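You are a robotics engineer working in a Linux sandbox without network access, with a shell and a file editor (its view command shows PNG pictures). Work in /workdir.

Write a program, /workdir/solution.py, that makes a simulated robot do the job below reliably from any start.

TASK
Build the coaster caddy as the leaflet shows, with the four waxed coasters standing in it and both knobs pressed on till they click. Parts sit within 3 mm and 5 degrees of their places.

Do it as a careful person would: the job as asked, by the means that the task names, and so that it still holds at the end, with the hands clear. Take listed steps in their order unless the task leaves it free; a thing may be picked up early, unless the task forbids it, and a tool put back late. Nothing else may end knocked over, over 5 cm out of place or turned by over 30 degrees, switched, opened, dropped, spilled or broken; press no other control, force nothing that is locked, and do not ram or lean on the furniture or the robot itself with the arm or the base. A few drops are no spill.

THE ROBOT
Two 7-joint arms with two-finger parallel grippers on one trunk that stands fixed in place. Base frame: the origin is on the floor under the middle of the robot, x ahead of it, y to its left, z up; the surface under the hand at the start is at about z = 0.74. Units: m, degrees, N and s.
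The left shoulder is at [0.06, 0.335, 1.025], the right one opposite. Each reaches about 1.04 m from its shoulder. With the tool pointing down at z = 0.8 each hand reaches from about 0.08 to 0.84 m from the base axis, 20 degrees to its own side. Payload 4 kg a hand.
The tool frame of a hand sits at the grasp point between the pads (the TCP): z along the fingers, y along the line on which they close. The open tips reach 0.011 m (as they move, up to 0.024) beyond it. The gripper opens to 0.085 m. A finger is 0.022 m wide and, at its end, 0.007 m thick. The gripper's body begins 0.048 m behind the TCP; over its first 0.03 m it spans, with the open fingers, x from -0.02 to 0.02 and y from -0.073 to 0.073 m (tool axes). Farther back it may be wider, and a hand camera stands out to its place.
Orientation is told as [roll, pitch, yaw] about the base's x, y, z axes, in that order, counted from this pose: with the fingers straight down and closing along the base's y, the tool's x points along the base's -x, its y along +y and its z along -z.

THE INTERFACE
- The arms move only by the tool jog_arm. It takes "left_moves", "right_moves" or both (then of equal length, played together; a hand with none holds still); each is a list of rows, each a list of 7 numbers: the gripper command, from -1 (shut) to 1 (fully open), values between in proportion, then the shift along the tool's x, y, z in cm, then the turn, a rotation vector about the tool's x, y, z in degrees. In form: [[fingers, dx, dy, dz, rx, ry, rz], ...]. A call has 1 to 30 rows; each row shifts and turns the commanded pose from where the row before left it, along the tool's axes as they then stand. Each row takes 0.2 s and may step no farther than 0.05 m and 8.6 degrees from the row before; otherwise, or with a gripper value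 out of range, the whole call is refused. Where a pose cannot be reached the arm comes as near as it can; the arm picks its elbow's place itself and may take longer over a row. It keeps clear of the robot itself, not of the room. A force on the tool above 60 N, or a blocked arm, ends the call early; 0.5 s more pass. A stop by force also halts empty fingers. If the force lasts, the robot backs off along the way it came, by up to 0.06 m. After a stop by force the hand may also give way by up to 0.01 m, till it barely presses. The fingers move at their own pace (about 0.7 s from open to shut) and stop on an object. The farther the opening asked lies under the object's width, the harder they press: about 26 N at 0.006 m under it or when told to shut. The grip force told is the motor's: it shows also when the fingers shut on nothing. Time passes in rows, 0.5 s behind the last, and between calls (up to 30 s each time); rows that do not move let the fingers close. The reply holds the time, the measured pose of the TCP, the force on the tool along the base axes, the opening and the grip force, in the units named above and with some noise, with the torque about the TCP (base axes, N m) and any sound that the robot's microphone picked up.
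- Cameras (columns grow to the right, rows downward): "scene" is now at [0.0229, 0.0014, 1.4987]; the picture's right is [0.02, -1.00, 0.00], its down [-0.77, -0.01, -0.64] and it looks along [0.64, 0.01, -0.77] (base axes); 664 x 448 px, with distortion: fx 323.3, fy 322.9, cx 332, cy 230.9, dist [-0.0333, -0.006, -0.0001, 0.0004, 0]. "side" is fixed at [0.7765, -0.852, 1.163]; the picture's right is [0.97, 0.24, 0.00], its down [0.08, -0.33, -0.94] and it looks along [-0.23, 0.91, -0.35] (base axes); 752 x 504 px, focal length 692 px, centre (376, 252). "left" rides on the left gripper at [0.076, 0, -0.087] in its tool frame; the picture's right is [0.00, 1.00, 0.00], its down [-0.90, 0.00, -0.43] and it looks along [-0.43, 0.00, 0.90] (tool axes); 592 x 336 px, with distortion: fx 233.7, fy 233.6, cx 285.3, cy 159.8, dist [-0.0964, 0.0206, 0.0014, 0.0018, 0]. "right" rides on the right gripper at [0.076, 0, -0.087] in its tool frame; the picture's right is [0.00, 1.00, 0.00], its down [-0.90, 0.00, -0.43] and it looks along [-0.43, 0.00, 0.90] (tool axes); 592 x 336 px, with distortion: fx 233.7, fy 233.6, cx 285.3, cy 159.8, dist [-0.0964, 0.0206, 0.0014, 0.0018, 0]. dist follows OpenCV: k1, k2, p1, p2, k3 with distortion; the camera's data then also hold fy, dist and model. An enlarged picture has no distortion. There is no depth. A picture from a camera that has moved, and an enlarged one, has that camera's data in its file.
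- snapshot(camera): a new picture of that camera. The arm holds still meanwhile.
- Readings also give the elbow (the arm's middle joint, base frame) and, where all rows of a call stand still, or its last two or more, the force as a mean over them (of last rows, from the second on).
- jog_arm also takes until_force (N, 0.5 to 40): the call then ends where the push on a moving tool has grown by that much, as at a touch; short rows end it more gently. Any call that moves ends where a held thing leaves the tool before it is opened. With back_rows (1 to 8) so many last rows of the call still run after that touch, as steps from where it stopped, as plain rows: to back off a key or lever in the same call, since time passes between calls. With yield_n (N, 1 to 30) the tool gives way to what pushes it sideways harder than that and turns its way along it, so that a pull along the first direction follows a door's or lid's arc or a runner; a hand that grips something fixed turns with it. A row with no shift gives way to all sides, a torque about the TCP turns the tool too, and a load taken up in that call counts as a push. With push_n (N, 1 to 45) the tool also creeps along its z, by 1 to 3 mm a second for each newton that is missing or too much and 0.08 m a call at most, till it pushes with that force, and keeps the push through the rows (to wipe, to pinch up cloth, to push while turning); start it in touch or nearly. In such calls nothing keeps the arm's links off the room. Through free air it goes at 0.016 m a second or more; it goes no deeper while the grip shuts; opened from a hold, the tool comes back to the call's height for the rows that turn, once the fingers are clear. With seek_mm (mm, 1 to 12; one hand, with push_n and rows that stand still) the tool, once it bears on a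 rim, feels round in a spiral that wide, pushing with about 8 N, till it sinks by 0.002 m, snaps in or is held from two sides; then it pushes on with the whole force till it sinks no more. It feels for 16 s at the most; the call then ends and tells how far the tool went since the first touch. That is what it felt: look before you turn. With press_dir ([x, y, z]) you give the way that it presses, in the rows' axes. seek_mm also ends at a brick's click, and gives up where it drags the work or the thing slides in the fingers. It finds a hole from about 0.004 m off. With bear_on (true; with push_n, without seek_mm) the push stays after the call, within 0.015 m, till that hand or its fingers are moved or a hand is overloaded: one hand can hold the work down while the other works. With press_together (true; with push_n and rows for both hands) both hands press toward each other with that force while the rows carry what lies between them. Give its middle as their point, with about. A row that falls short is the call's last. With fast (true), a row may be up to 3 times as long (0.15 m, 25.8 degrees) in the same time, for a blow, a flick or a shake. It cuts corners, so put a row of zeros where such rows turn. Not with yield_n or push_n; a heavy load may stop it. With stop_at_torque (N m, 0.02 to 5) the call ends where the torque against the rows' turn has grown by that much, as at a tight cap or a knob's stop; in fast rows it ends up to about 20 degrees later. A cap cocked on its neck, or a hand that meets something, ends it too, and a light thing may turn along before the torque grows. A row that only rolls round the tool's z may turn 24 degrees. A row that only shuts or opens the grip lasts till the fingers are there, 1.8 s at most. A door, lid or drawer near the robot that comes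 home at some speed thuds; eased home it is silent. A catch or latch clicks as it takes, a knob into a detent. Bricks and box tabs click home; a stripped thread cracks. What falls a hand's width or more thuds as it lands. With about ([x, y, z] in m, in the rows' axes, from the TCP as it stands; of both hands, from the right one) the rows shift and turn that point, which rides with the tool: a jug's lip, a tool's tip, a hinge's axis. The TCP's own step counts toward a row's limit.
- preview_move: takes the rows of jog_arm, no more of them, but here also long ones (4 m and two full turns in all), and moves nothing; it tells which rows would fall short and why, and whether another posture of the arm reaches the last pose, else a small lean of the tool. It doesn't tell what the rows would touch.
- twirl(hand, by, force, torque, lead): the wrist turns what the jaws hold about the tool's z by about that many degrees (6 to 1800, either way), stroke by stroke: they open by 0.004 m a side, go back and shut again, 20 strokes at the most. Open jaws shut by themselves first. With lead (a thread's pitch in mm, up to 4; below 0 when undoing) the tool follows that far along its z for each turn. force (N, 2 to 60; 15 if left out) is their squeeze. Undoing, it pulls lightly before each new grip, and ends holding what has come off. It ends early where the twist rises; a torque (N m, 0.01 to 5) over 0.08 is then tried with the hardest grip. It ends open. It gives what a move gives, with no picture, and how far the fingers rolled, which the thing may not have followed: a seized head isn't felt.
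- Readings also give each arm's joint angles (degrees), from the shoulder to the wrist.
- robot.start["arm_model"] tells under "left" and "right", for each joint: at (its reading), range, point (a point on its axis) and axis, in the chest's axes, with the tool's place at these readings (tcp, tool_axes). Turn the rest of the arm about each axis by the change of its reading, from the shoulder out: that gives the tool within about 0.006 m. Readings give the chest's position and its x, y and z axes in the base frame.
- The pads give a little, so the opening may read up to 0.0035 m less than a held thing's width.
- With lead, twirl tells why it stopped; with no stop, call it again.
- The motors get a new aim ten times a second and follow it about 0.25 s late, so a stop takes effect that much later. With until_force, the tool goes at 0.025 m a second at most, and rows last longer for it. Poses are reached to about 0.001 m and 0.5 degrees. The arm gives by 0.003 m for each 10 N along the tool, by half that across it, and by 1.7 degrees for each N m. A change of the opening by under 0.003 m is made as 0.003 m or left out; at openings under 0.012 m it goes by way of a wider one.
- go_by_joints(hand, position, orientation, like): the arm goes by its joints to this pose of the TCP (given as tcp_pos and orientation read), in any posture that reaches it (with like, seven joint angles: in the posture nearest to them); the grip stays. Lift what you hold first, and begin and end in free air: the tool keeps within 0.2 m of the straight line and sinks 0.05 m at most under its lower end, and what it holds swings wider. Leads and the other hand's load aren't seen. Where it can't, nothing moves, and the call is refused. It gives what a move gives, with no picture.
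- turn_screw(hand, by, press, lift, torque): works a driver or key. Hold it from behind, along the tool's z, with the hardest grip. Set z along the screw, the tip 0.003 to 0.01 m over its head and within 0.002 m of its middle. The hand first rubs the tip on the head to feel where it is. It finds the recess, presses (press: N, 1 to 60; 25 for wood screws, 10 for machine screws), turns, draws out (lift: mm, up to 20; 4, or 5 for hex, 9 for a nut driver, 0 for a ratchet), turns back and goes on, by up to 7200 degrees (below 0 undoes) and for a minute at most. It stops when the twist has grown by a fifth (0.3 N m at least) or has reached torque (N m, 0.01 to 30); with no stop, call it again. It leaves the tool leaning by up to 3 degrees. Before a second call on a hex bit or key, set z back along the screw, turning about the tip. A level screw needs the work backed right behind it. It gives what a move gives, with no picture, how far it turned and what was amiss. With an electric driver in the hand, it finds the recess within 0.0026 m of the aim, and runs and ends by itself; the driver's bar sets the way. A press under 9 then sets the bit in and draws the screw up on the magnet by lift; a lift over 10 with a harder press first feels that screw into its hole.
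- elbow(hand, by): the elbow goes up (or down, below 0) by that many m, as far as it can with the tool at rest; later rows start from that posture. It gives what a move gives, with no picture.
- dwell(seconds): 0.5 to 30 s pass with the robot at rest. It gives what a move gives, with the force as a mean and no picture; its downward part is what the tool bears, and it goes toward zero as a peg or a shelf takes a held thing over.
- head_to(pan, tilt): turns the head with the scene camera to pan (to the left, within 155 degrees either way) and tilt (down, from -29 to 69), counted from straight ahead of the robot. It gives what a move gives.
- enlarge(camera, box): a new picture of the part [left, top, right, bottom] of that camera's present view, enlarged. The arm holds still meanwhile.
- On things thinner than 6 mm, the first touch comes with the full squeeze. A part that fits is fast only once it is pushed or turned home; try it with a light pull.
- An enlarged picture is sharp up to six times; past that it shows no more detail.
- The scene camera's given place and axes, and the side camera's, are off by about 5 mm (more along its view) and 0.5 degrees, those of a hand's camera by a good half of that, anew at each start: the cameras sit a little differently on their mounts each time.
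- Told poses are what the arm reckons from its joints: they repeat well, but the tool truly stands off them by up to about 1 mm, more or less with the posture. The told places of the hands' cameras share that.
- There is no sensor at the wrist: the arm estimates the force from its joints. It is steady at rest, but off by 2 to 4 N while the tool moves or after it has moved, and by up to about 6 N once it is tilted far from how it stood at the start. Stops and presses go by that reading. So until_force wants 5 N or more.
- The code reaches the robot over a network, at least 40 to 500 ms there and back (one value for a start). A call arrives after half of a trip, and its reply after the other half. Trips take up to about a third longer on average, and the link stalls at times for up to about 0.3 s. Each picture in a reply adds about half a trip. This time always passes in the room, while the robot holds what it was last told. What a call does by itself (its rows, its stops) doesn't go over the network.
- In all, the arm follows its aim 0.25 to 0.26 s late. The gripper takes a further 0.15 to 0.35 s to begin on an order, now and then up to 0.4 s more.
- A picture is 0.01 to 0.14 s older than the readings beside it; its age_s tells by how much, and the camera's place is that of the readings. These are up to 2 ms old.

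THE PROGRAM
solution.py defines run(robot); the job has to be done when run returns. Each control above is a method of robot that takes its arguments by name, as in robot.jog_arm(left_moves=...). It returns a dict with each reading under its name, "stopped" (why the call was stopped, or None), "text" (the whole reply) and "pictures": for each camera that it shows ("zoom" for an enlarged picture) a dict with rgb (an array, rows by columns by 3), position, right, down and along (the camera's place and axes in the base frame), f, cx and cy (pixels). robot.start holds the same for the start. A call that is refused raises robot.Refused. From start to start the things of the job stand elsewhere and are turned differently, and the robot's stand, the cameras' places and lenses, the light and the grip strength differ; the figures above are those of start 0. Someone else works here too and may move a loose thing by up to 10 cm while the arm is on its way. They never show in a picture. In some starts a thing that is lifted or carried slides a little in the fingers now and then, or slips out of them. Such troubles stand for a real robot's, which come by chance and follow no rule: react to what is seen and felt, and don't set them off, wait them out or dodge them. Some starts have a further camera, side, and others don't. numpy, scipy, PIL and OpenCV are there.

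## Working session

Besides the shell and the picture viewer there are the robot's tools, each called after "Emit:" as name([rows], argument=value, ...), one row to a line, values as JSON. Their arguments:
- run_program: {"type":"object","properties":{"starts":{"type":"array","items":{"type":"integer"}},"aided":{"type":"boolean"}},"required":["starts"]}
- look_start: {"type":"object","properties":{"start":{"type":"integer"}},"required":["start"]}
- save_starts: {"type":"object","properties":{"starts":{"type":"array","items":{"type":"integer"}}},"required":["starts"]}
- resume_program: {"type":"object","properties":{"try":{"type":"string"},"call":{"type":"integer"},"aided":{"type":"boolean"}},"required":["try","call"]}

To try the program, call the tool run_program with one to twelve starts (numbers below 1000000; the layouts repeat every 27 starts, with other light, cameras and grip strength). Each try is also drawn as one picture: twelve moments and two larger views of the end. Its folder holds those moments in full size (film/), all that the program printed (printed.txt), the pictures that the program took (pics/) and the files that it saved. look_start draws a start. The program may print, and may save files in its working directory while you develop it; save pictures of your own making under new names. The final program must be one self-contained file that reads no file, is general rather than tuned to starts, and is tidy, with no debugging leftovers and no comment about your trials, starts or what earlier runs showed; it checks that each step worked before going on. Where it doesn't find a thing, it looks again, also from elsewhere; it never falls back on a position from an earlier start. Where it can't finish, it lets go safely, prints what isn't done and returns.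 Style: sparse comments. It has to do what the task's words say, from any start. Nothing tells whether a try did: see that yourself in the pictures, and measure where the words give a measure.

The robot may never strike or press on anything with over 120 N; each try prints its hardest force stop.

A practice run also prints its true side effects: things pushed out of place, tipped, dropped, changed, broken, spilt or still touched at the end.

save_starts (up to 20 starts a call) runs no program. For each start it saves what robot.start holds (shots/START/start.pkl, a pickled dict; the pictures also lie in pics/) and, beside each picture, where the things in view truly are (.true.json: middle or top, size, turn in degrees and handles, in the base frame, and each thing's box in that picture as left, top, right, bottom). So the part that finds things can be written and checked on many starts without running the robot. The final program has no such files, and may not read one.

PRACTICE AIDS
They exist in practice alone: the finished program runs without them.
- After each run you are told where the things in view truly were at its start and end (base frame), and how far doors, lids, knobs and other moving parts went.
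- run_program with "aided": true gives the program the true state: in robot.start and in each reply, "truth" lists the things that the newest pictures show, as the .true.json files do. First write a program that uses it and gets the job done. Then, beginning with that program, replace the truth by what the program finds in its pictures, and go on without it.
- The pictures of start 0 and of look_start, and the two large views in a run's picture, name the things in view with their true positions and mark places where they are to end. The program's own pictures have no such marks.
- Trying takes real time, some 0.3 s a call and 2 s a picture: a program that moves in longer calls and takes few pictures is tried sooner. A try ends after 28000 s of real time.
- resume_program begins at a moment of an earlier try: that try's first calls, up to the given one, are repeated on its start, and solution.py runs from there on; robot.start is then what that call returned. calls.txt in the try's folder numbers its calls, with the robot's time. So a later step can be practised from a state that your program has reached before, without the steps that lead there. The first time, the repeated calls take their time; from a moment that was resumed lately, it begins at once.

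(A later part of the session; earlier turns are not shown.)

```bash
cd /workdir && cat dev/p1_geom.py dev/p3_arm.py
```

```text
"""Builds the coaster caddy: end pieces, rails, coasters, handle bar, knobs.

Parts are found by fitting their edges to pictures. Lengths are in m and angles in
degrees; only the drawings of the kit and of the hand are in mm.
"""
from dataclasses import dataclass, field, replace
from functools import cached_property, lru_cache, partial
from itertools import product

import cv2
import numpy as np
from scipy import ndimage, sparse
from scipy.spatial import ConvexHull
from scipy.spatial.transform import Rotation

MM = 1e-3
TABLE = 0.74
DOWN = np.diag([-1.0, 1.0, -1.0, 1.0])
UP = np.array([0.0, 0.0, 1.0])
RANDOM = np.random.default_rng(0)


class Trouble(Exception):
    """A step didn't work."""


# ---------------------------------------------------------------- poses

def pose(p=(0, 0, 0), yaw=0.0, pitch=0.0, roll=0.0):
    T = np.eye(4)
    T[:3, :3] = Rotation.from_euler("xyz", [roll, pitch, yaw], degrees=True).as_matrix()
    T[:3, 3] = p
    return T


def twist(v):
    """The pose for a shift (m) and a rotation vector (radians)."""
    T = np.eye(4)
    T[:3, :3] = Rotation.from_rotvec(v[3:]).as_matrix()
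    T[:3, 3] = v[:3]
    return T


def untwist(T):
    return np.r_[T[:3, 3], Rotation.from_matrix(T[:3, :3]).as_rotvec()]


def inverse(T):
    return np.linalg.inv(T)


def apply(T, points):
    return np.asarray(points, float) @ T[:3, :3].T + T[:3, 3]


def shifted(T, by):
    T = T.copy()
    T[:3, 3] += by
    return T


def raised(T, by):
    return shifted(T, by * UP)


def turning(a, b):
    """The least turn that takes one direction to another."""
    axis = np.cross(a, b)
    return twist(np.r_[0, 0, 0, unit(axis) * np.arctan2(norm(axis), np.dot(a, b))])


def heading(T):
    return np.degrees(np.arctan2(-T[0, 1], T[1, 1]))


def wrap(angle):
    return (angle + 180) % 360 - 180


def norm(v):
    return np.linalg.norm(v, axis=-1)


def unit(v):
    return v / np.maximum(norm(v), 1e-12)[..., None]


def gap(A, B):
    """Distance and angle between two poses."""
    v = untwist(inverse(A) @ B)
    return norm(v[:3]), np.degrees(norm(v[3:]))


# ---------------------------------------------------------------- shapes

EDGE = np.dtype([("at", float, 3), ("along", float, 3), ("n1", float, 3), ("n2", float, 3),
                 ("bevel", float), ("smooth", bool), ("share", float)])


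class Solid:
    """A convex body: its planes, and points along its edges."""

    def __init__(self, planes, wire):
        self.planes, self.wire = planes, wire
        self.centre = (wire.min(0) + wire.max(0)) / 2
        self.radius = norm(wire - self.centre).max()

    @classmethod
    def around(cls, corners):
        points = np.asarray(corners, float) * MM
        hull = ConvexHull(points)
        wire = [points[hull.vertices]]
        for a, b, _, _ in hull_edges(hull):
            wire.append(np.linspace(a, b, int(norm(b - a) / 0.006) + 2)[1:-1])
        return cls(np.unique(hull.equations.round(7), axis=0), np.vstack(wire))

    def moved(self, T):
        normals = self.planes[:, :3] @ T[:3, :3].T
        return Solid(np.c_[normals, self.planes[:, 3] - normals @ T[:3, 3]], apply(T, self.wire))

    def distance(self, points):
        return (points @ self.planes[:, :3].T + self.planes[:, 3]).max(1)

    def hides(self, points, eye):
        near = points @ self.planes[:, :3].T + self.planes[:, 3]
        far = self.planes[:, :3] @ eye + self.planes[:, 3]
        with np.errstate(divide="ignore", invalid="ignore"):
            cross = near / (near - far)
        enter = np.where(near > 0, np.where(far < 0, cross, 2.0), 0.0).max(1)
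        leave = np.where((near <= 0) & (far > 0), cross, 1.0).min(1)
        return enter < leave


def hull_edges(hull):
    for i, face in enumerate(hull.simplices):
        for k, j in enumerate(hull.neighbors[i]):
            n1, n2 = hull.equations[i, :3], hull.equations[j, :3]
            if j > i and n1 @ n2 < 0.99999:
                a, b = hull.points[np.delete(face, k)]
                yield a, b, n1, n2


def edge(a, b, n1, n2, bevel=0.0, smooth=False):
    length = norm(b - a)
    count = max(1, int(length / 0.004))
    marks = np.zeros(count, EDGE)
    marks["at"] = a + np.outer((np.arange(count) + 0.5) / count, b - a)
    marks["along"], marks["n1"], marks["n2"] = (b - a) / length, n1, n2
    marks["bevel"], marks["smooth"] = bevel * MM, smooth
    marks["share"] = min(1.0, length / 0.004) / np.sqrt(count)
    return marks


class Shape:
    """Solids, which hide and obstruct, and marks along the edges that show in pictures."""

    def __init__(self, solids=(), marks=()):
        self.solids = list(solids)
        self.marks = np.concatenate([np.zeros(0, EDGE), *marks])

    def __add__(self, other):
        return Shape(self.solids + other.solids, [self.marks, other.marks])

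    def moved(self, T):
        marks = self.marks.copy()
        marks["at"] = apply(T, marks["at"])
        for name in ("along", "n1", "n2"):
            marks[name] = marks[name] @ T[:3, :3].T
        return Shape([s.moved(T) for s in self.solids], [marks])

    def points(self):
        return np.vstack([s.wire for s in self.solids])

    def distance(self, points):
        return np.min([s.distance(points) for s in self.solids], 0)

    def middle(self):
        return (self.points().min(0) + self.points().max(0)) / 2

    def reach(self):
        return norm(self.points() - self.middle()).max()

    def apart(self, A, B):
        """The farthest that one of its points moves between two poses."""
        return norm(apply(A, self.points()) - apply(B, self.points())).max()


def lift_outline(outline, level, axis):
    return np.insert(np.asarray(outline, float), axis, level, axis=1)


def slab(outline, lo, hi, axis=2):
    corners = np.vstack([lift_outline(outline, lo, axis), lift_outline(outline, hi, axis)])
    return Shape([Solid.around(corners)])


def rims(outline, lo, hi, axis=2, bevel=0.6, hole=False):
    """The edges of an anticlockwise outline drawn out from lo to hi, or the mouth of a hole."""
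    flat = np.asarray(outline, float)
    run = unit(np.roll(flat, -1, 0) - flat)
    out = lift_outline(run[:, ::-1] * [1, -1], 0, axis) * (-1 if hole else 1)
    low, high = (lift_outline(flat, level, axis) * MM for level in (lo, hi))
    cap, marks = np.eye(3)[axis], []
    for i in range(len(flat)):
        marks.append(edge(high[i], high[(i + 1) % len(flat)], cap, out[i], bevel))
        if hole:
            continue
        marks.append(edge(low[i], low[(i + 1) % len(flat)], -cap, out[i], bevel))
        if run[i - 1, 0] * run[i, 1] > run[i - 1, 1] * run[i, 0]:
            marks.append(edge(low[i], high[i], out[i - 1], out[i], smooth=out[i - 1] @ out[i] > 0.8))
    return Shape(marks=marks)


def prism(outline, lo, hi, axis=2, bevel=0.6):
    return slab(outline, lo, hi, axis) + rims(outline, lo, hi, axis, bevel)


def rectangle(x0, x1, y0, y1):
    return [(x0, y0), (x1, y0), (x1, y1), (x0, y1)]


def circle(radius, x=0.0, sides=16):
    turn = np.arange(sides) * 2 * np.pi / sides
    return np.c_[x + radius * np.cos(turn), radius * np.sin(turn)]


def rounded(half_x, half_y, radius):
    return [(sx * (half_x - radius) + radius * np.cos(a), sy * (half_y - radius) + radius * np.sin(a))
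            for k, (sx, sy) in enumerate([(1, 1), (-1, 1), (-1, -1), (1, -1)])
            for a in np.radians(90 * k + np.array([0, 30, 60, 90]))]


def mirrored(half):
    return half + [(-x, z) for x, z in reversed(half)]


def lathe(profile):
    corners = np.vstack([lift_outline(circle(r), z, 2) for r, z in profile])
    marks = [edge(*e, smooth=True) for e in hull_edges(ConvexHull(corners * MM))]
    return Shape([Solid.around(corners)], marks)


def column(place, radius, top):
    return slab(circle(radius / MM), 0, top / MM).moved(pose((*place[:2], 0)))


def total(shapes):
    return sum(shapes, Shape())


def clearance(one, other, limit=0.03):
    """The least distance between two shapes, told only up to the limit."""
    if not one.solids or not other.solids:
        return limit
    centres = [np.array([s.centre for s in shape.solids]) for shape in (one, other)]
    radii = [np.array([s.radius for s in shape.solids]) for shape in (one, other)]
    bound = norm(centres[0][:, None] - centres[1]) - radii[0][:, None] - radii[1]
    for i, j in zip(*np.nonzero(bound < limit)):
        a, b = one.solids[i], other.solids[j]
        if b.distance(a.centre[None])[0] - a.radius < limit:
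            limit = min(limit, a.distance(b.wire).min(), b.distance(a.wire).min())
    return limit


# ---------------------------------------------------------------- the kit
# Each part has x along its length, y through its gripped width and z up.

def draw_base():
    pockets = [rectangle(x - 8, x + 8, -48.1, 48.1) for x in (-39, -13, 13, 39)]
    pockets += [rectangle(x - 6.4, x + 6.4, -25.4, 25.4) for x in (-66, 66)]
    return prism(rounded(86, 68, 5), -20, 0) + total(rims(p, 0, 0, bevel=1.1, hole=True) for p in pockets)


def draw_end():
    side = [(25, -13.5), (25, 0), (67, 0), (67, 36), (60.5, 36), (60.5, 24), (49.5, 24), (49.5, 36),
            (43.5, 42), (15, 112), (15, 132)]
    pieces = [rectangle(-25, 25, -13.5, 0), rectangle(-67, 67, 0, 24), rectangle(60.5, 67, 24, 36),
              rectangle(-67, -60.5, 24, 36), mirrored(side[6:9]), mirrored(side[8:10]), mirrored(side[9:])]
    peg = lathe([(4.5, 132), (4.5, 153), (3.5, 154)])
    return total(slab(p, -6, 6, 1) for p in pieces) + rims(mirrored(side), -6, 6, 1) + peg


def draw_rail():
    side = [(59.5, 0), (59.5, 8), (72.5, 8), (72.5, 0), (84, 0), (84, 22)]
    return slab(rectangle(-84, 84, 0, 22), -5, 5, 1) + rims(mirrored(side), -5, 5, 1)


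def draw_coaster():
    wood = prism(rectangle(-47.5, 47.5, 0, 95), -7.5, 4.5, 1, 0.8)
    cork = prism(rectangle(-46.5, 46.5, 1, 94), 4.5, 7.5, 1, 0.0)
    shape = wood + cork
    return Shape(shape.solids, [shape.marks[abs(shape.marks["at"][:, 1] - 0.0045) > 1e-6]])


def draw_bar():
    holes = [rims(circle(5, x, 12), 12, 12, bevel=0.8, hole=True) for x in (-66, 66)]
    return prism(rounded(82, 13, 8), 0, 12) + total(holes)


SHAPES = {"base": draw_base(), "end piece": draw_end(), "rail": draw_rail(), "coaster": draw_coaster(),
          "handle bar": draw_bar(), "knob": lathe([(10, 0), (10, 16), (8, 20), (4, 22)]),
          "rack": prism(rounded(57, 89, 5), -20, 0), "stand": prism(rounded(57, 51, 5), -20, 0),
          "leaflet": prism([(0, 0), (193, 0), (134, 265)], -210, 210, 0, 0.0)}


def finger_length(opening):
    """How far the tips reach beyond the TCP."""
    return np.sqrt(0.057 ** 2 - (opening / 2 - 0.0063) ** 2) - 0.033


@lru_cache(maxsize=None)
def draw_hand(opening):
    """The gripper, its camera and the wrist in the tool frame, at an opening in whole mm."""
    y, z = opening / 2, finger_length(opening * MM) / MM - 24
    pivot = np.array([57 + opening * 0.12, -66 - opening * 0.2])
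    outlines = [(11, rectangle(y, y + 6.5, z - 13.5, z + 24)),
                (7.5, [(y, z - 20), (y + 13, z - 20), (y + 13, z + 12), (y + 11, z + 17.5), (y, z + 17.5)]),
                (13.5, [(y + 1, z - 17), (y + 15, z - 16), (y + 31, z - 22), (y + 28, z - 33), (y + 1, z - 30)]),
                (19.5, [(y + 1, z - 24), (y + 13, z - 24), (19, -84), (7, -84)]),
                (17, [(y + 20, z - 30), (y + 31, z - 24), pivot + (7, 0), pivot + (0, -7), (35, -82), (33, -60)])]
    parts = [slab(np.array(o, float) * [side, 1], -half, half, 0) for side in (1, -1) for half, o in outlines]
    camera = [(65, -93), (87, -83), (98, -106), (77, -116)]
    parts += [slab(mirrored([(19, -49), (42, -80), (38, -102)]), -17, 17, 0),
              slab(circle(39, sides=8), -160, -100), slab(circle(48, sides=8), -330, -160),
              slab(rectangle(-55, -30, -14, 14), -121, -83), slab(rectangle(20, 82, -46, 46), -185, -150),
              slab(camera, -14, 14, 1), slab([(38, -120), (75, -103), (77, -112), (38, -129)], -6, 6, 1)]
    return total(parts)


def hand_shape(opening):
    return draw_hand(int(round(opening / MM)))


def finger_shape(opening):
    return Shape(hand_shape(opening).solids[:10])


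def draw_pads():
    """The edges of the fully open pads that the hand's camera sees best."""
    outline = [(-11, -26.5), (11, -26.5), (11, 8.5), (8.5, 11), (-8.5, 11), (-11, 8.5)]
    pads = total(prism(outline, lo, lo + 5.2, 1, 0.0) for lo in (43.8, -49))
    rubber = total(prism(outline, lo, lo + 1.3, 1, 0.0) for lo in (42.5, -43.8))
    x, y, z = rubber.marks["at"].T / MM
    grey, dark = pads.marks["at"][:, 0] > 10.9 * MM, (abs(y) < 42.6) & (z > -14) & (x < 8.5)
    return Shape(pads.solids + rubber.solids, [pads.marks[grey], rubber.marks[dark]])


# ---------------------------------------------------------------- the arms

CAMERA = camera_pose((0.076, 0, -0.087), (0, 1, 0), (-0.903, 0, -0.43), (-0.43, 0, 0.903))
OPEN = 0.085
TIP = 0.024
UPPER_ARM, FOREARM = 0.421, 0.314
STRIDE = 0.01
SLACK = spread(0.7, 0.7, 0.7, 0.3, 0.3, 0.3)  # between the commanded and the reached pose


def tool(p, yaw, lean=0.0):
    """A tool pose; a lean above 0 tips the wrist toward the camera's side."""
    return pose(p, yaw, -lean) @ DOWN


def wrist(T):
    return T[:3, 3] - 0.31 * T[:3, 2]


def drawn_back(T, by):
    """The tool lifted so that the pads stay in their planes."""
    return shifted(T, by * unit(UP - T[:3, 1] * T[2, 1]))


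def touching(T, point, way):
    """The tool, turned as T, where its shut fingers meet a point when they come this way."""
    corner = apply(T, (np.clip(0.1 * way @ T[:3, 0], -0.008, 0.008), 0, TIP - 0.003))
    return shifted(T, point - corner - 0.003 * way)


def swing_and_yaw(T):
    swing = turning(-UP, T[:3, 2])
    return untwist(swing)[3:], heading(inverse(swing) @ T)


def line(A, B, step, turn=7.0):
    """The poses on the straight way from A to B, without A."""
    distance, angle = gap(A, B)
    count = int(max(1, np.ceil(distance / step), np.ceil(angle / turn)))
    v = untwist(inverse(A) @ B)
    return [A @ twist(v * k / count) for k in range(1, count + 1)]


def paced(poses, step):
    """The same way in even steps, without its first pose."""
    effort = np.cumsum([0.0] + [max(d / step, a / 7.0, 1e-6) for d, a in map(gap, poses, poses[1:])])
    at = np.interp(np.linspace(0, effort[-1], int(effort[-1]) + 2)[1:], effort, np.arange(len(poses)))
    below = np.minimum(at.astype(int), len(poses) - 2)
    return [poses[i] @ twist(untwist(inverse(poses[i]) @ poses[i + 1]) * (s - i)) for i, s in zip(below, at)]


def rows_along(start, path, command):
    """Rows count to two decimals, so each makes up for the rounding of those before it."""
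    rows, units = [], np.repeat((0.01, np.pi / 180), 3)
    for T in path:
        row = (untwist(inverse(start) @ T) / units).round(2)
        start = start @ twist(row * units)
        rows.append([command] + row.tolist())
    return rows


class Relief:
    """A height map of obstacles round a level frame, each with its margin to the sides."""
    CELL, HALF, OVER = 0.002, 400, 0.018

    def __init__(self, frame, off_bench, *groups):
        self.frame, self.off_bench = frame, off_bench
        self.top = np.zeros((2 * self.HALF,) * 2, np.float32)
        for shape, margin in groups:
            top = np.zeros_like(self.top)
            for solid in shape.solids:
                inside = np.zeros(top.shape, np.uint8)
                cv2.fillConvexPoly(inside, cv2.convexHull(self.cells(solid.wire)[:, ::-1].astype(np.int32)), 1)
                i, j = np.nonzero(inside)
                under = apply(frame, np.c_[i - self.HALF, j - self.HALF, 0 * i] * self.CELL)[:, :2]
                roof = solid.planes[solid.planes[:, 2] > 0.05]
                top[i, j] = np.maximum(top[i, j], (-(under @ roof[:, :2].T + roof[:, 3]) / roof[:, 2]).min(1))
            disc = cv2.getStructuringElement(cv2.MORPH_ELLIPSE, (2 * round(margin / self.CELL) + 1,) * 2)
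            self.top = np.maximum(self.top, cv2.dilate(top, disc))

    def cells(self, points):
        return np.round(apply(inverse(self.frame), points)[..., :2] / self.CELL).astype(int) + self.HALF

    def levels(self, points, places):
        """How high these points must be lifted to pass over it, when shifted to each of a grid of places."""
        points = points[np.argsort(points[:, 2])]
        cells = self.cells(points + places[0, 0])
        skip = round(STRIDE / self.CELL)
        rows, columns = (skip * np.arange(n) for n in places.shape[:2])
        level = np.zeros(places.shape[:2])
        for n in np.unique(cells // (2, 2), axis=0, return_index=True)[1]:
            strip = self.top.take(cells[n, 0] + rows, 0, mode="clip").take(cells[n, 1] + columns, 1, mode="clip")
            level = np.maximum(level, strip - points[n, 2])
        return level + self.OVER


class Arm:
    def __init__(self, robot, side):
        self.robot, self.side = robot, side
        self.sign = 1 if side == "left" else -1
        self.shoulder = np.array([0.06, 0.335 * self.sign, 1.025])
        self.rest = tool((0.13, 0.75 * self.sign, 1.08), 130 * self.sign)
        self.home = tool((0.47, 0.22 * self.sign, 1.14), 150 * self.sign)
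        self.command, self.stuck = 1.0, False
        self.camera, self.camera_match = CAMERA, 0.0
        self.note(robot.start)
        self.aim = self.T

    def note(self, reply):
        roll, pitch, yaw = reply[self.side + "_orientation"]
        self.T = pose(reply[self.side + "_tcp_pos"], yaw, pitch, roll) @ DOWN
        self.width = reply[self.side + "_gripper_width"]
        self.force = np.array(reply[self.side + "_force"])
        self.joints = reply[self.side + "_joint angles"]
        self.reply = reply

    def azimuth(self, T):
        x, y, _ = wrist(T) - self.shoulder
        return np.degrees(np.arctan2(y, x))

    def winding(self, T, about=165):
        """The tool's yaw against the arm's own direction; the wrist turns through 0 to 360."""
        turn = self.sign * (swing_and_yaw(T)[1] - self.azimuth(T))
        return about + wrap(turn - about)

    def strain(self, T):
        """0 well within reach, 1 at its limit."""
        reach = wrist(T) - self.shoulder
        distance, turn = norm(reach), self.winding(T)
        bend = np.arccos(np.clip((distance ** 2 + FOREARM ** 2 - UPPER_ARM ** 2) / (2 * distance * FOREARM), -1, 1))
        rise = np.arcsin(reach[2] / distance) - bend
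        fold = np.degrees(np.arccos(np.r_[unit(reach[:2]) * np.cos(rise), np.sin(rise)] @ T[:3, 2]))
        return max(0.0, (distance - 0.67) / 0.055, (0.34 - distance) / 0.07, (10 - turn) / 28, (turn - 310) / 40,
                   (fold - 98) / 16, (25 - fold) / 25, (0.22 - norm(wrist(T)[:2])) / 0.12)

    def lifting_strain(self, T):
        return max(self.strain(T), self.strain(raised(T, 0.08)))

    def turns(self, A, B, shares, from_here, loaded=True):
        """Orientations between those of A and B, the way that the wrist can turn. A load stays upright."""
        turn_a = self.winding(A, 180 - self.joints[6]) if from_here else self.winding(A)
        yaws = self.azimuth(A) + self.sign * turn_a, self.azimuth(B) + self.sign * self.winding(B)
        turns = []
        for s in shares:
            yaw = yaws[0] + s * (yaws[1] - yaws[0])
            a, b = (apply(pose(yaw=loaded * (yaw - own)), swing_and_yaw(T)[0]) for T, own in zip((A, B), yaws))
            turns.append(twist(np.r_[0, 0, 0, a + s * (b - a)]) @ tool((0, 0, 0), yaw))
        return turns

    def sweep(self, A, B):
        """The poses from A to B, round the shoulder."""
        ends = np.array([wrist(A), wrist(B)]) - self.shoulder
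        shares = np.linspace(0, 1, 25)
        places = ends[0] + np.outer(shares, ends[1] - ends[0])
        places[:, :2] = unit(places[:, :2]) * np.maximum(norm(places[:, :2]), min(0.32, *norm(ends[:, :2])))[:, None]
        turns = self.turns(A, B, shares, True, False)
        return paced([shifted(R, p + self.shoulder - wrist(R)) for R, p in zip(turns, places)], 0.035)

    def lowest_way(self, A, B, hand, load, relief, from_here):
        """The way from A to over B that keeps a load low over a relief, and over the bench.

        Returns its poses, how many of them lead up to its last roomy place, and its cost.
        """
        fine = self.turns(A, B, np.linspace(0, 1, 9), from_here)
        turns = self.turns(A, B, np.linspace(0, 1, int(8 * gap(*fine[:2])[1] / 7) + 2), from_here)
        frame = pose((*B[:2, 3], 0), heading(relief.frame))
        start = apply(inverse(frame), A[:3, 3])[:2] / STRIDE
        first = np.floor(np.minimum(start, 0)).astype(int) - 22
        size = np.ceil(np.maximum(start, 0)).astype(int) + 23 - first
        places = apply(frame, np.pad((np.moveaxis(np.indices(size), 0, -1) + first) * STRIDE, ((0, 0), (0, 0), (0, 1))))
        level = np.array([relief.levels(apply(R, (hand + load).points()), places) for R in turns])
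        level[1:-1] = ndimage.maximum_filter(level, (1, 3, 3))[1:-1]
        roomy = ndimage.maximum_filter(level, (1, 3, 3))
        reach = np.array([norm(places + z[..., None] * UP + wrist(R) - self.shoulder) for R, z in zip(turns, level)])
        brink = np.array([relief.off_bench(places + apply(R, load.middle())) for R in turns]) + 0.06
        toll = 1 + ((level + roomy) / 2 - level.min()) / 0.03
        toll += (np.maximum(abs(reach - 0.51) - 0.15, 0) / 0.02) ** 2 + (np.maximum(brink, 0) / 0.02) ** 2
        index = np.arange(level.size).reshape(level.shape)
        links = []
        for move in product((0, 1), (-1, 0, 1), (-1, 0, 1)):
            here, there = (tuple(slice(max(m, 0), n + min(m, 0)) for m, n in zip(way, level.shape)) for way in (-np.array(move), move))
            cost = STRIDE * norm(np.array(move)) * (toll[here] + toll[there]) / 2 + abs(level[here] - level[there])
            links += [np.c_[cost.ravel(), index[there].ravel(), index[here].ravel()]] if any(move) else []
        cost, there, here = np.vstack(links).T
        graph = sparse.csr_matrix((cost, (there.astype(int), here.astype(int))), (level.size,) * 2)
        left, onward = sparse.csgraph.dijkstra(graph, indices=index[(-1, *-first)], return_predecessors=True)
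        i, j = np.floor(start).astype(int) - first
        nodes = [min(index[0, i:i + 2, j:j + 2].ravel(), key=lambda node: left[node] + level.flat[node])]
        while onward[nodes[-1]] >= 0:
            nodes.append(onward[nodes[-1]])
        k, i, j = np.unravel_index(nodes, level.shape)
        need = ndimage.maximum_filter1d(level[k, i, j], 3)
        need[0], need[-1] = max(need[0], A[2, 3]), max(need[-1], B[2, 3])
        count = np.arange(len(nodes))
        z = (need - 0.012 * abs(count[:, None] - count)).max(1)
        way = [shifted(turns[k[n]], places[i[n], j[n]] + z[n] * UP) for n in count]
        rise = line(A, raised(A, z[0] - A[2, 3]), 0.006)
        return rise + way, len(rise) + max(count[roomy[k, i, j] < z + 0.002], default=0) + 1, left[nodes[0]]

    def can_follow(self, path):
        pieces = np.array_split(np.arange(len(path)), min(len(path), 29))
        path = [path[max(piece, key=lambda i: self.strain(path[i]))] for piece in pieces] + path[-1:]
        try:
            reply = self.robot.preview_move(**{self.side + "_moves": rows_along(self.aim, path, self.command)})
        except self.robot.Refused:
            return False
        return "fall short" not in reply["text"]

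    def jog(self, path, **options):
        """One call. Its rows count from the commanded pose, which is followed here as aim."""
        self.note(self.robot.jog_arm(**{self.side + "_moves": rows_along(self.aim, path, self.command)}, **options))
        lag = untwist(inverse(self.T) @ path[-1])
        if "row's line" in self.reply["text"]:
            way = [T for A, B in zip([self.aim] + path, path) for T in line(A, B, 0.0003)]
            nearest = min(way, key=lambda T: norm(T[:3, 3] - self.T[:3, 3]))
            self.aim = self.T @ twist(np.clip(untwist(inverse(self.T) @ nearest), -SLACK, SLACK))
        elif self.reply["stopped"] or norm(lag[:3]) > 0.004:
            self.aim = self.T
        elif "until_force" in options or gap(self.aim, path[-1])[0] < 0.001:
            self.aim = path[-1]
        else:
            self.aim = self.T @ twist(np.clip(0.7 * lag, -SLACK, SLACK))
        return self.reply["stopped"]

    def follow(self, path, **options):
        """Goes through these poses; returns why it stopped early, or None."""
        for first in range(0, len(path), 27):
            chunk = path[first:first + 27]
            chunk = (line(self.aim, chunk[0], 0.048, 8.3) + chunk[1:])[:30]
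            stopped = self.jog(chunk, **options)
            self.stuck = "out of reach" in self.reply["text"]
            if stopped or self.stuck:
                return stopped or "the pose is out of reach"
        return None

    def tangled(self):
        return self.stuck or self.joints[1] < -12 or abs(self.joints[2]) > 90

    def go_home(self):
        self.note(self.robot.go_by_joints(hand=self.side, position=self.home[:3, 3].tolist(), orientation=[0, 0, 150 * self.sign],
                                          like=[15, 16, 0, 72, 0, 92, 15]))
        self.aim, self.stuck = self.T, False

    def grip(self, opening):
        self.command = float(np.clip(2 * opening / OPEN - 1, -1, 1))
        self.jog([self.aim] * 2)

    def look(self):
        self.note(self.robot.dwell(seconds=0.5))
        data = self.robot.snapshot(camera=self.side)["pictures"][self.side]
        self.calibrate(data)
        return Picture(data, self.T @ self.camera, finger_shape(self.width).moved(self.T))

    def calibrate(self, data):
        """Finds how the camera sits on the hand from the open pads, till they have shown clearly."""
        if self.width < OPEN - 0.001 or self.camera_match > 0.8:
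            return
        pads, picture = draw_pads().moved(inverse(CAMERA)), Picture(data, pose())
        for shift in product((0, -0.004, 0.004), (0, -0.004, 0.004), (0, -0.007, 0.007)):
            found = fit([picture], Guess(pads, pose(shift), spread(2.2, 2.2, 6, 0.17, 0.17, 0.17)), reach=0.003)
            if found.match > self.camera_match:
                self.camera, self.camera_match = CAMERA @ inverse(found.T), found.match
```

```bash
cd /workdir && cat dev/p4_kit.py
```

```text
# ---------------------------------------------------------------- the steps of the leaflet

@dataclass(eq=False)
class Grip:
    cost: float
    width: float
    T: np.ndarray  # the tool in the frame of the held part
    rock: np.ndarray = field(default_factory=pose)  # how the part tips as the fingers close
    down: np.ndarray = field(default_factory=pose)  # how the part is turned when it is set down
    play: float = 0.016  # the fingers come this much wider


class Drag(Grip):
    """Finger tips set on a part's top, to slide it over the bench."""


class Roll(Grip):
    """One finger tip on a flat part's top and the other on its near side, to turn it up about its far bottom edge."""
    STEEP = 73  # from here on its foot no longer skids
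    SINK = 0.0025

    def __init__(self, shape, quarter, face, shift, finger):
        _, thick, length = np.ptp(shape.points(), axis=0)
        self.edge = pose(shape.middle(), pitch=quarter) @ pose(yaw=face) @ pose((shift * MM, -thick / 2, -length / 2))
        self.near, top = np.array([(0, 0.36 * thick, length), (0, thick, 0.2 * length)])
        width = norm(self.near - top)
        tips = pose((self.near + top) / 2, roll=90 + np.degrees(np.arcsin(0.64 * thick / width)))
        super().__init__(abs(shift) / 60, width, self.edge @ tips @ pose((0, 0, -finger_length(width)), finger), play=0.002)

    def way(self, T):
        """The tool's poses that stand up a part lying at T, and where it then stands."""
        edge = T @ self.edge
        slope = np.degrees(np.arctan2(edge[2, 2], edge[2, 1]))

        def turned(angle):  # at first it is pushed along too, which keeps it against the near finger
            ahead = np.cross(UP, edge[:3, 0]) * np.interp(angle - slope, (0, 30), (0, 0.009))
            return shifted(edge @ pose(roll=slope - angle), ahead)

        way = [raised(turned(a) @ inverse(self.edge) @ self.T, -self.SINK) for a in np.linspace(slope, self.STEEP, 20)]
        way += [shifted(way[-1], apply(turned(a), self.near) - apply(turned(self.STEEP), self.near)) for a in (78, 82, 86, 91)]
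        return way, turned(90) @ inverse(self.edge)


@dataclass(eq=False)
class Kind:
    name: str
    wood: str
    seats: list  # on the base
    hover: float  # this far over its seat it is still free
    gates: dict  # heights over the seat (mm) where it may catch, with its play there in x and y (mm)
    grips: list
    spare_grips: list = field(default_factory=list)  # to move it when it has fallen over or lies in a tight place
    rolls: list = field(default_factory=list)
    turns: tuple = (0, 180)
    tilts: tuple = (0,)
    way_in: tuple = ((0, 0, 0),)  # at a height (mm): its shift (mm) and its slope toward the leading end
    rest: float = 0.0  # it is let go this far over its seat; heights count from there
    slide: float = 6.0  # it still goes in after sliding this far in the fingers (mm)

    @property
    def shape(self):
        return SHAPES[self.name]


def grip_at(width, x, z, yaw, lean, roll=0, best=0, cost=0.0):
    """The grip with the middle of the finger tips at x, z (mm) of a part."""
    T = pose(yaw=yaw) @ tool((x * MM, 0, z * MM), 0, lean)
    rock = pose((0, 0, 0.011), roll=roll) @ pose((0, 0, -0.011))
    return Grip(cost + abs(lean - best) / 40 + 0.3 * (lean < 0) + abs(roll) / 10, width * MM, shifted(T, -TIP * T[:3, 2]), rock)


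def sine(angle):
    return np.sin(np.radians(angle))


def low_grips(width, floor, yaws, shifts=(0,), rolls=(0,), leans=(0, 12, 24, 36, -12, -24, -36)):
    return [grip_at(width, x + 3 * sine(lean), floor + 8 * abs(sine(lean)) + 12 * abs(sine(roll)), yaw, lean, roll, cost=abs(x) / 60)
            for yaw, x, roll, lean in product(yaws, shifts, rolls, leans)]


def side_grips(width, places, cost=0.0):
    return [grip_at(width, side * x, z, yaw, side * lean, best=side * 45, cost=cost)
            for (x, z, lean), side, yaw in product(places, (1, -1), (90, 270))]


def lying(grips, *ways):
    """The same grips from above on a part that lies in these ways."""
    return [replace(grip, T=inverse(way) @ grip.T, down=way) for way in ways for grip in grips]


def rolls_of(name, quarters, shifts):
    return [Roll(SHAPES[name], *choice) for choice in product(quarters, (0, 180), shifts, (0, 180))]


END = Kind("end piece", "pale", [pose((x * MM, 0, 0), 90) for x in (-66, 66)], 0.030, {13.5: (0.9, 0.7)},
           [grip_at(12, 20 * sine(lean), 99, yaw, lean) for yaw in (0, 180) for lean in (0, 12, 22, 32, -12, -22, -32)]
           + side_grips(30, [(-4.5, 115, 30), (-2.8, 117, 45), (-0.5, 122, 60)], 2.0),
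           side_grips(30, [(2, 124, 75), (4.5, 124, 88)], 2.0))
# A rail is laid in the slots a little to one end, then pushed along till its notches drop.
RAIL = Kind("rail", "walnut", [pose((0, y * MM, 0.016)) for y in (-55, 55)], 0.030, {12.5: (9, 0.6)},
            low_grips(10, 5, (0, 180), (0, -25, 25), (0, -9, 9, -18, 18)),
            lying(low_grips(22, 2, (0, 180), (0, -40, 40), (0, -9, 9)), *(pose((0, s * 0.011, 0.005), roll=s * 90) for s in (1, -1))),
            rolls_of("rail", (0,), (0, -35, 35)), way_in=((0, 4, 0),), rest=0.008)
# A coaster's gripped corner goes in first and leans on the groove's end, so that the far corner clears.
COASTER = Kind("coaster", "pale", [pose((x * MM, 0, -0.014), 90) for x in (-39, -13, 13, 39)], 0.070,
               {55: (2.0, 9), 17: (1.8, 0.45), 11.5: (1.5, 0.6)},
               [grip_at(15, x, 80, yaw, lean, best=20) for yaw in (0, 180)
                for x, lean in ((-33, 30), (-35, 20), (-36, 10), (0, 0), (33, -30), (35, -20))],
               lying([grip_at(15, x, 81, yaw, lean, cost=0.3) for yaw in (0, 180) for x, lean in
                      ((0, 0), (-25, 0), (25, 0), (-35, 20), (35, -20), (-34, 45), (34, -45))],
                     *(pose((0, 0, 0.0475), pitch=a) @ pose((0, 0, -0.0475)) for a in (0, 90, 180, 270))),
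               rolls_of("coaster", (0, 90, 180, 270), (0, -20, 20)),
               tilts=(0, -2, 2), way_in=((4, 1, 0), (9.5, 1.6, 3), (12.6, 1.6, 3.5), (14.6, -1.6, 3.5), (24, -1.6, 3.5), (48, 0.2, 3.5)), slide=2.0)
BAR = Kind("handle bar", "walnut", [pose((0, 0, 0.132))], 0.040, {22: (1.0, 1.0)}, low_grips(26, 2.5, (0, 180), (0, -25, 25)))
KNOB = Kind("knob", "walnut", [pose((x * MM, 0, 0.144)) for x in (-66, 66)], 0.034, {10: (0.8, 0.8)},
            low_grips(20, 4, range(0, 360, 30)),
            side_grips(20, [(0, 9.5, 45), (2, 11, 60)]) + low_grips(20, 7, range(0, 360, 10), (-5, 5), leans=(0, 6, -6)),
            turns=tuple(range(0, 360, 30)), slide=3.5)
STEPS = [END, RAIL, COASTER, BAR, KNOB]
LOW_THINGS = slab(rectangle(-100, 1400, -900, 900), 700, TABLE / MM + 12)
HOLDERS = {"rack": (COASTER, [pose((0, y * MM, -0.015)) for y in (-69, -23, 23, 69)]),
           "stand": (END, [pose((0, y * MM, 0)) for y in (-32, 32)])}


@dataclass(eq=False)
class Part:
    kind: Kind
    T: np.ndarray
    rough: bool = True
    stray: bool = False  # no longer as it was laid out
    slides: int = 0

    def placed(self):
        return self.kind.shape.moved(self.T)

    def middle(self):
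        return apply(self.T, self.kind.shape.middle())

    def drags(self):
        axis = abs(self.T[2, :3]).argmax()
        normal, thick = self.T[:3, axis] * np.sign(self.T[2, axis]), np.ptp(self.kind.shape.points(), axis=0)[axis]
        top, placed = self.middle() + normal * thick / 2, self.placed()
        flat = pose(top) @ turning(normal, UP) @ pose(-top) @ self.T
        for opening, yaw, lean in product((0.07, 0.03, 0.0), range(0, 360, 15), (0, 20)):
            T = tool(top, heading(flat) + yaw, lean) @ pose((0, 0, -finger_length(opening)))
            tips = top + np.outer((1, -1), T[:3, 1]) * (opening / 2 + 0.003) - 0.003 * UP
            if thick < 0.03 and normal[2] > 0.75 and placed.distance(tips).max() < 0:
                yield Drag(lean / 40 - 15 * opening, opening, inverse(flat) @ T, inverse(self.T) @ flat, flat, 0.0)


def settled(kind, T):
    """A found pose, turned the most upright among like ones, and squared up if it lies on something level."""
    middle = pose(kind.shape.middle())
    alike = {COASTER: [pose(pitch=a) for a in (0, 90, 180, 270)], BAR: [pose(), pose(roll=180)],
             KNOB: [pose(yaw=a) for a in range(360)]}.get(kind, [pose()])
    C = max((T @ middle @ R for R in alike), key=lambda C: C[2, 2] + 0.01 * C[2, 1])
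    axis = np.abs(C[2, :3]).argmax()
    squared = shifted(turning(C[:3, axis] * np.sign(C[2, axis]), UP) @ shifted(C, -C[:3, 3]), C[:3, 3]) @ inverse(middle)
    if kind.shape.apart(squared, C @ inverse(middle)) < 0.0035:
        for level in (TABLE, TABLE + 0.02, TABLE + 0.0055):
            drop = level - apply(squared, kind.shape.points())[:, 2].min()
            if abs(drop) < 0.003:
                return raised(squared, drop)
    return C @ inverse(middle)


class Bench:
    """What is known of the things on the bench."""

    def __init__(self):
        self.base = None
        self.rough = {"base", "rack", "stand"}
        self.fixed = {}
        self.row = None  # the frame of the line of holders
        self.keep_off = Shape()
        self.unsure = Shape()  # where a lost part may be
        self.loose = []
        self.fitted = []  # parts with their poses on the base

    def caddy(self, wood=None):
        parts = total(part.placed() for part in self.fitted if wood in (None, part.kind.wood))
        return parts if wood == "walnut" else SHAPES["base"] + parts

    def free_seats(self, kind):
        taken = [part.T for part in self.fitted if part.kind is kind]
        return [S for S in kind.seats if all(gap(S, T)[0] > 0.005 for T in taken)]

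    def loose_ones(self, kind):
        return [part for part in self.loose if part.kind is kind]

    def missing(self, kind):
        return len(self.free_seats(kind)) - len(self.loose_ones(kind))

    def things(self, *without):
        """The shapes of all that is known, but for those parts and names."""
        shapes = [SHAPES[name].moved(T) for name, T in self.fixed.items() if name not in without]
        shapes += [part.placed() for part in self.loose if part not in without]
        if self.base is not None and "base" not in without:
            shapes.append(self.caddy().moved(self.base))
        return total(shapes)

    def obstacles(self):
        return self.things() + self.keep_off + self.unsure + LOW_THINGS

    def off_bench(self, points):
        """How far these points lie outside the part of the bench that belongs to this job."""
        u, v, _ = np.moveaxis(apply(inverse(self.row), points), -1, 0)
        return np.max([-0.535 - u, u - 0.22, -0.235 - v, v - 0.25], 0)

    def relief(self, *without):
        exact = [name for name in ("base", "rack", "stand") if name not in self.rough]
        racked = [part for part in self.loose if part.kind.wood == "pale" and not part.rough]
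        others = [item for item in (*self.fixed, "base", *self.loose) if item not in exact + racked]
        return Relief(pose((*self.base[:2, 3], 0), heading(self.base)), self.off_bench, (self.things(*others, *without), 0.007),
                      (self.things(*exact, *racked, *without) + self.keep_off + LOW_THINGS, 0.02))

    def room(self, T, opening, *without):
        """How much room the hand has at T and on its way up, told up to 12 mm."""
        hands = [hand_shape(opening).moved(drawn_back(T, z)) for z in (0, 0.015, 0.035, 0.06, 0.1, 0.15)]
        if hands[0].points()[:, 2].min() < TABLE:
            return -1.0
        things = self.things(*without)
        return min(min(clearance(hand, things, 0.012), 0.008 + 0.3 * clearance(hand, self.keep_off, 0.014)) for hand in hands)

    # -------- from the head's picture

    def lay_out(self, picture):
        """Finds the base, the holders with their parts, and the leaflet."""
        self.base, self.fixed, self.loose = None, {}, []
        if not self.find_base(picture):
            return False
        for name, (kind, slots) in HOLDERS.items():
            body = total(kind.shape.moved(S) for S in slots)
            found = detect(picture, SHAPES[name] + body, kind.wood, pose((0, 0, TABLE + 0.02)), self.things(), body)
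            if not found:
                return False
            self.fixed[name] = found.T
            self.loose += [Part(kind, found.T @ S) for S in slots]
        along = self.fixed["stand"][:3, 3] - self.fixed["rack"][:3, 3]
        for part in self.loose:
            if part.T[:3, 1] @ along > 0:  # the cork faces away from the stand
                part.T = part.T @ pose(yaw=180)
        self.row = row = pose((*self.fixed["stand"][:2, 3], TABLE), np.degrees(np.arctan2(along[1], along[0])))
        self.fixed["leaflet"] = search(picture, SHAPES["leaflet"], row @ pose((-0.225, 0.103, 0)), 0.09, 6,
                                       self.things(), 0.004)[1]
        # Beyond the stand are the hoses, valves and sign of another job; behind the bench is a wall.
        zones = [(165, 500, -220, 50, 16), (160, 500, 50, 200, 130), (190, 500, 160, 200, 420), (-600, 500, 320, 360, 600)]
        self.keep_off = total(slab(rectangle(*zone[:4]), 0, zone[4]) for zone in zones).moved(row)
        return True

    def find_base(self, picture):
        found = detect(picture, self.caddy(), "pale", pose((0, 0, TABLE + 0.02)), self.things("base"), SHAPES["base"],
                       360 if self.fitted else 180)
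        if found and self.base is not None and not self.fitted and gap(found.T, self.base)[1] > 90:
            found.T = found.T @ pose(yaw=180)
        if found:
            self.base = found.T
        return bool(found)

    def find_loose(self, picture, rough, kinds=(BAR, RAIL, KNOB)):
        for kind in kinds:
            for _ in range(self.missing(kind)):
                found = detect(picture, kind.shape, kind.wood, pose((0, 0, TABLE)), self.things(), turn=6 if kind is KNOB else 180)
                if not found:
                    break
                self.loose.append(Part(kind, found.T, rough))

    def unexplained(self, picture, kind):
        """The two places where the most of this kind's wood shows though nothing known is there."""
        places = BENCH[self.off_bench(BENCH) < 0]
        known = 1 - picture.without(np.ones(picture.size[::-1], np.float32), self.things())
        size = int(0.02 / picture.pixel_size(self.base[:3, 3])) | 1
        image = cv2.blur(picture.woods[kind.wood] * (1 - cv2.dilate(known, np.ones((size, size)))), (size, size))
        scores, found = likeness(picture, image, 0.01 * UP[None], places), []
        while len(found) < 2 and scores.max() > 0.1:
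            found.append(places[scores.argmax()] + 0.02 * UP)
            scores[norm(places - found[-1]) < 0.12] = 0
        return found

    # -------- from the hands' pictures

    def check_base(self, picture, screens=Shape()):
        """Follows the caddy; False if it should show there and doesn't."""
        screens = screens + self.things("base")
        if len(picture.visible(self.caddy().moved(self.base), screens)) < 80:
            return True
        for span in (0.025,) if "base" in self.rough else (0.0, 0.025):
            found = refit(picture, self.caddy(), self.base, screens, span, 6)
            if found.support > 0.5:
                self.base = found.T
                self.rough.discard("base")
                return True
        return self.find_base(picture)

    def check_holders(self, picture):
        for name, (kind, _) in HOLDERS.items():
            T = self.fixed[name]
            parts = [part for part in self.loose_ones(kind) if part.rough]
            shape = SHAPES[name] + total(part.placed() for part in parts).moved(inverse(T))
            screens = self.things(name, *parts)
            if name in self.rough and len(picture.visible(shape.moved(T), screens)) > 150:
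                found = refit(picture, shape, T, screens, 0.022, 4)
                if found.support > 0.5:
                    self.fixed[name] = found.T
                    self.rough.discard(name)
                    for part in parts:
                        part.T, part.rough = found.T @ inverse(T) @ part.T, False

    def check_part(self, picture, part):
        screens = self.things(part)
        tries = [refit(picture, part.kind.shape, part.T, screens, span, 0 if part.kind is KNOB else 8) for span in (0.0, 0.025)]
        found = max(tries, key=lambda guess: guess.match)
        if found.seen > 8 and found.support * wood_share(picture, found.placed(), part.kind.wood, screens) > 0.42:
            part.T, part.rough = found.T, False
            return True
        return False

    def update(self, picture, wanted=None):
        """Follows all that the picture shows well, and drops what is no longer there."""
        self.check_holders(picture)
        base_seen = self.check_base(picture)
        for part in list(self.loose):
            if part is wanted or (part.kind.wood == "walnut" and shown(picture, part.placed(), self.things(part)) > 0.8):
                if not self.check_part(picture, part):
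                    self.loose.remove(part)
        self.find_loose(picture, False)
        return base_seen

    def resting_poses(self, kind, spot, count=120000):
        """Many ways in which a part might have come to rest near a spot."""
        angles = RANDOM.uniform(-180, 180, (count, 3))
        level = RANDOM.random((count, 2)) < 0.6
        angles[:, :2] = np.where(level, np.round(angles[:, :2] / 90) * 90, angles[:, :2])
        angles[:, 1] *= np.where(RANDOM.random(count) < 0.8, 0.15 * ~level[:, 1], 1.0)
        poses = np.tile(np.eye(4), (count, 1, 1))
        poses[:, :3, :3] = Rotation.from_euler("xyz", angles, degrees=True).as_matrix()
        poses[:, :2, 3] = spot[:2] + RANDOM.normal(0, 0.06, (count, 2)) - (poses[:, :2, :3] @ kind.shape.middle())
        ground = Relief(pose(spot), self.off_bench, (self.things(), 0))
        lifts = []
        for point in RANDOM.permutation(kind.shape.marks["at"])[:60]:
            at = poses[:, :3, :3] @ point + poses[:, :3, 3]
            lifts.append(np.maximum(ground.top[(*ground.cells(at).T,)], TABLE) - at[:, 2])
        poses[:, 2, 3] = np.max(lifts, 0)
        homes = [self.base @ S for S in self.free_seats(kind)]
        homes += [self.fixed[name] @ S for name, (held, slots) in HOLDERS.items() if held is kind for S in slots]
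        return np.array([*poses, *(raised(T, z) for T in homes for z in np.arange(0, 0.03, 0.004))])

    def find_stray(self, pictures, kind, spot):
        """Finds a part however it lies near this spot, and notes it as loose, or as fitted if it is in its seat."""
        other_wood = [part for part in self.loose if part.kind.wood != kind.wood]
        same_wood = self.things(*self.fixed, "base", *other_wood) + self.caddy(kind.wood).moved(self.base)
        found = locate(pictures, kind.shape, kind.wood, self.resting_poses(kind, spot), self.things(), same_wood)
        if found.score < 0.1:
            return False
        T = found.T
        if kind is COASTER:
            front, back = (0.3 if amount is None else amount for amount in engraving(pictures, T, self.things()))
            T = T @ pose(yaw=180 * (back > front))
        T, self.unsure = settled(kind, T), Shape()
        for S, turn in product(self.free_seats(kind), (0, 180)):
            seat = S @ pose(yaw=heading(inverse(self.base @ S) @ T) if kind is KNOB else turn)
            if kind.shape.apart(self.base @ seat, T) < 0.0035:
                self.fitted.append(Part(kind, seat))
                return True
        self.loose.append(Part(kind, T, False, True))
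        return True
```

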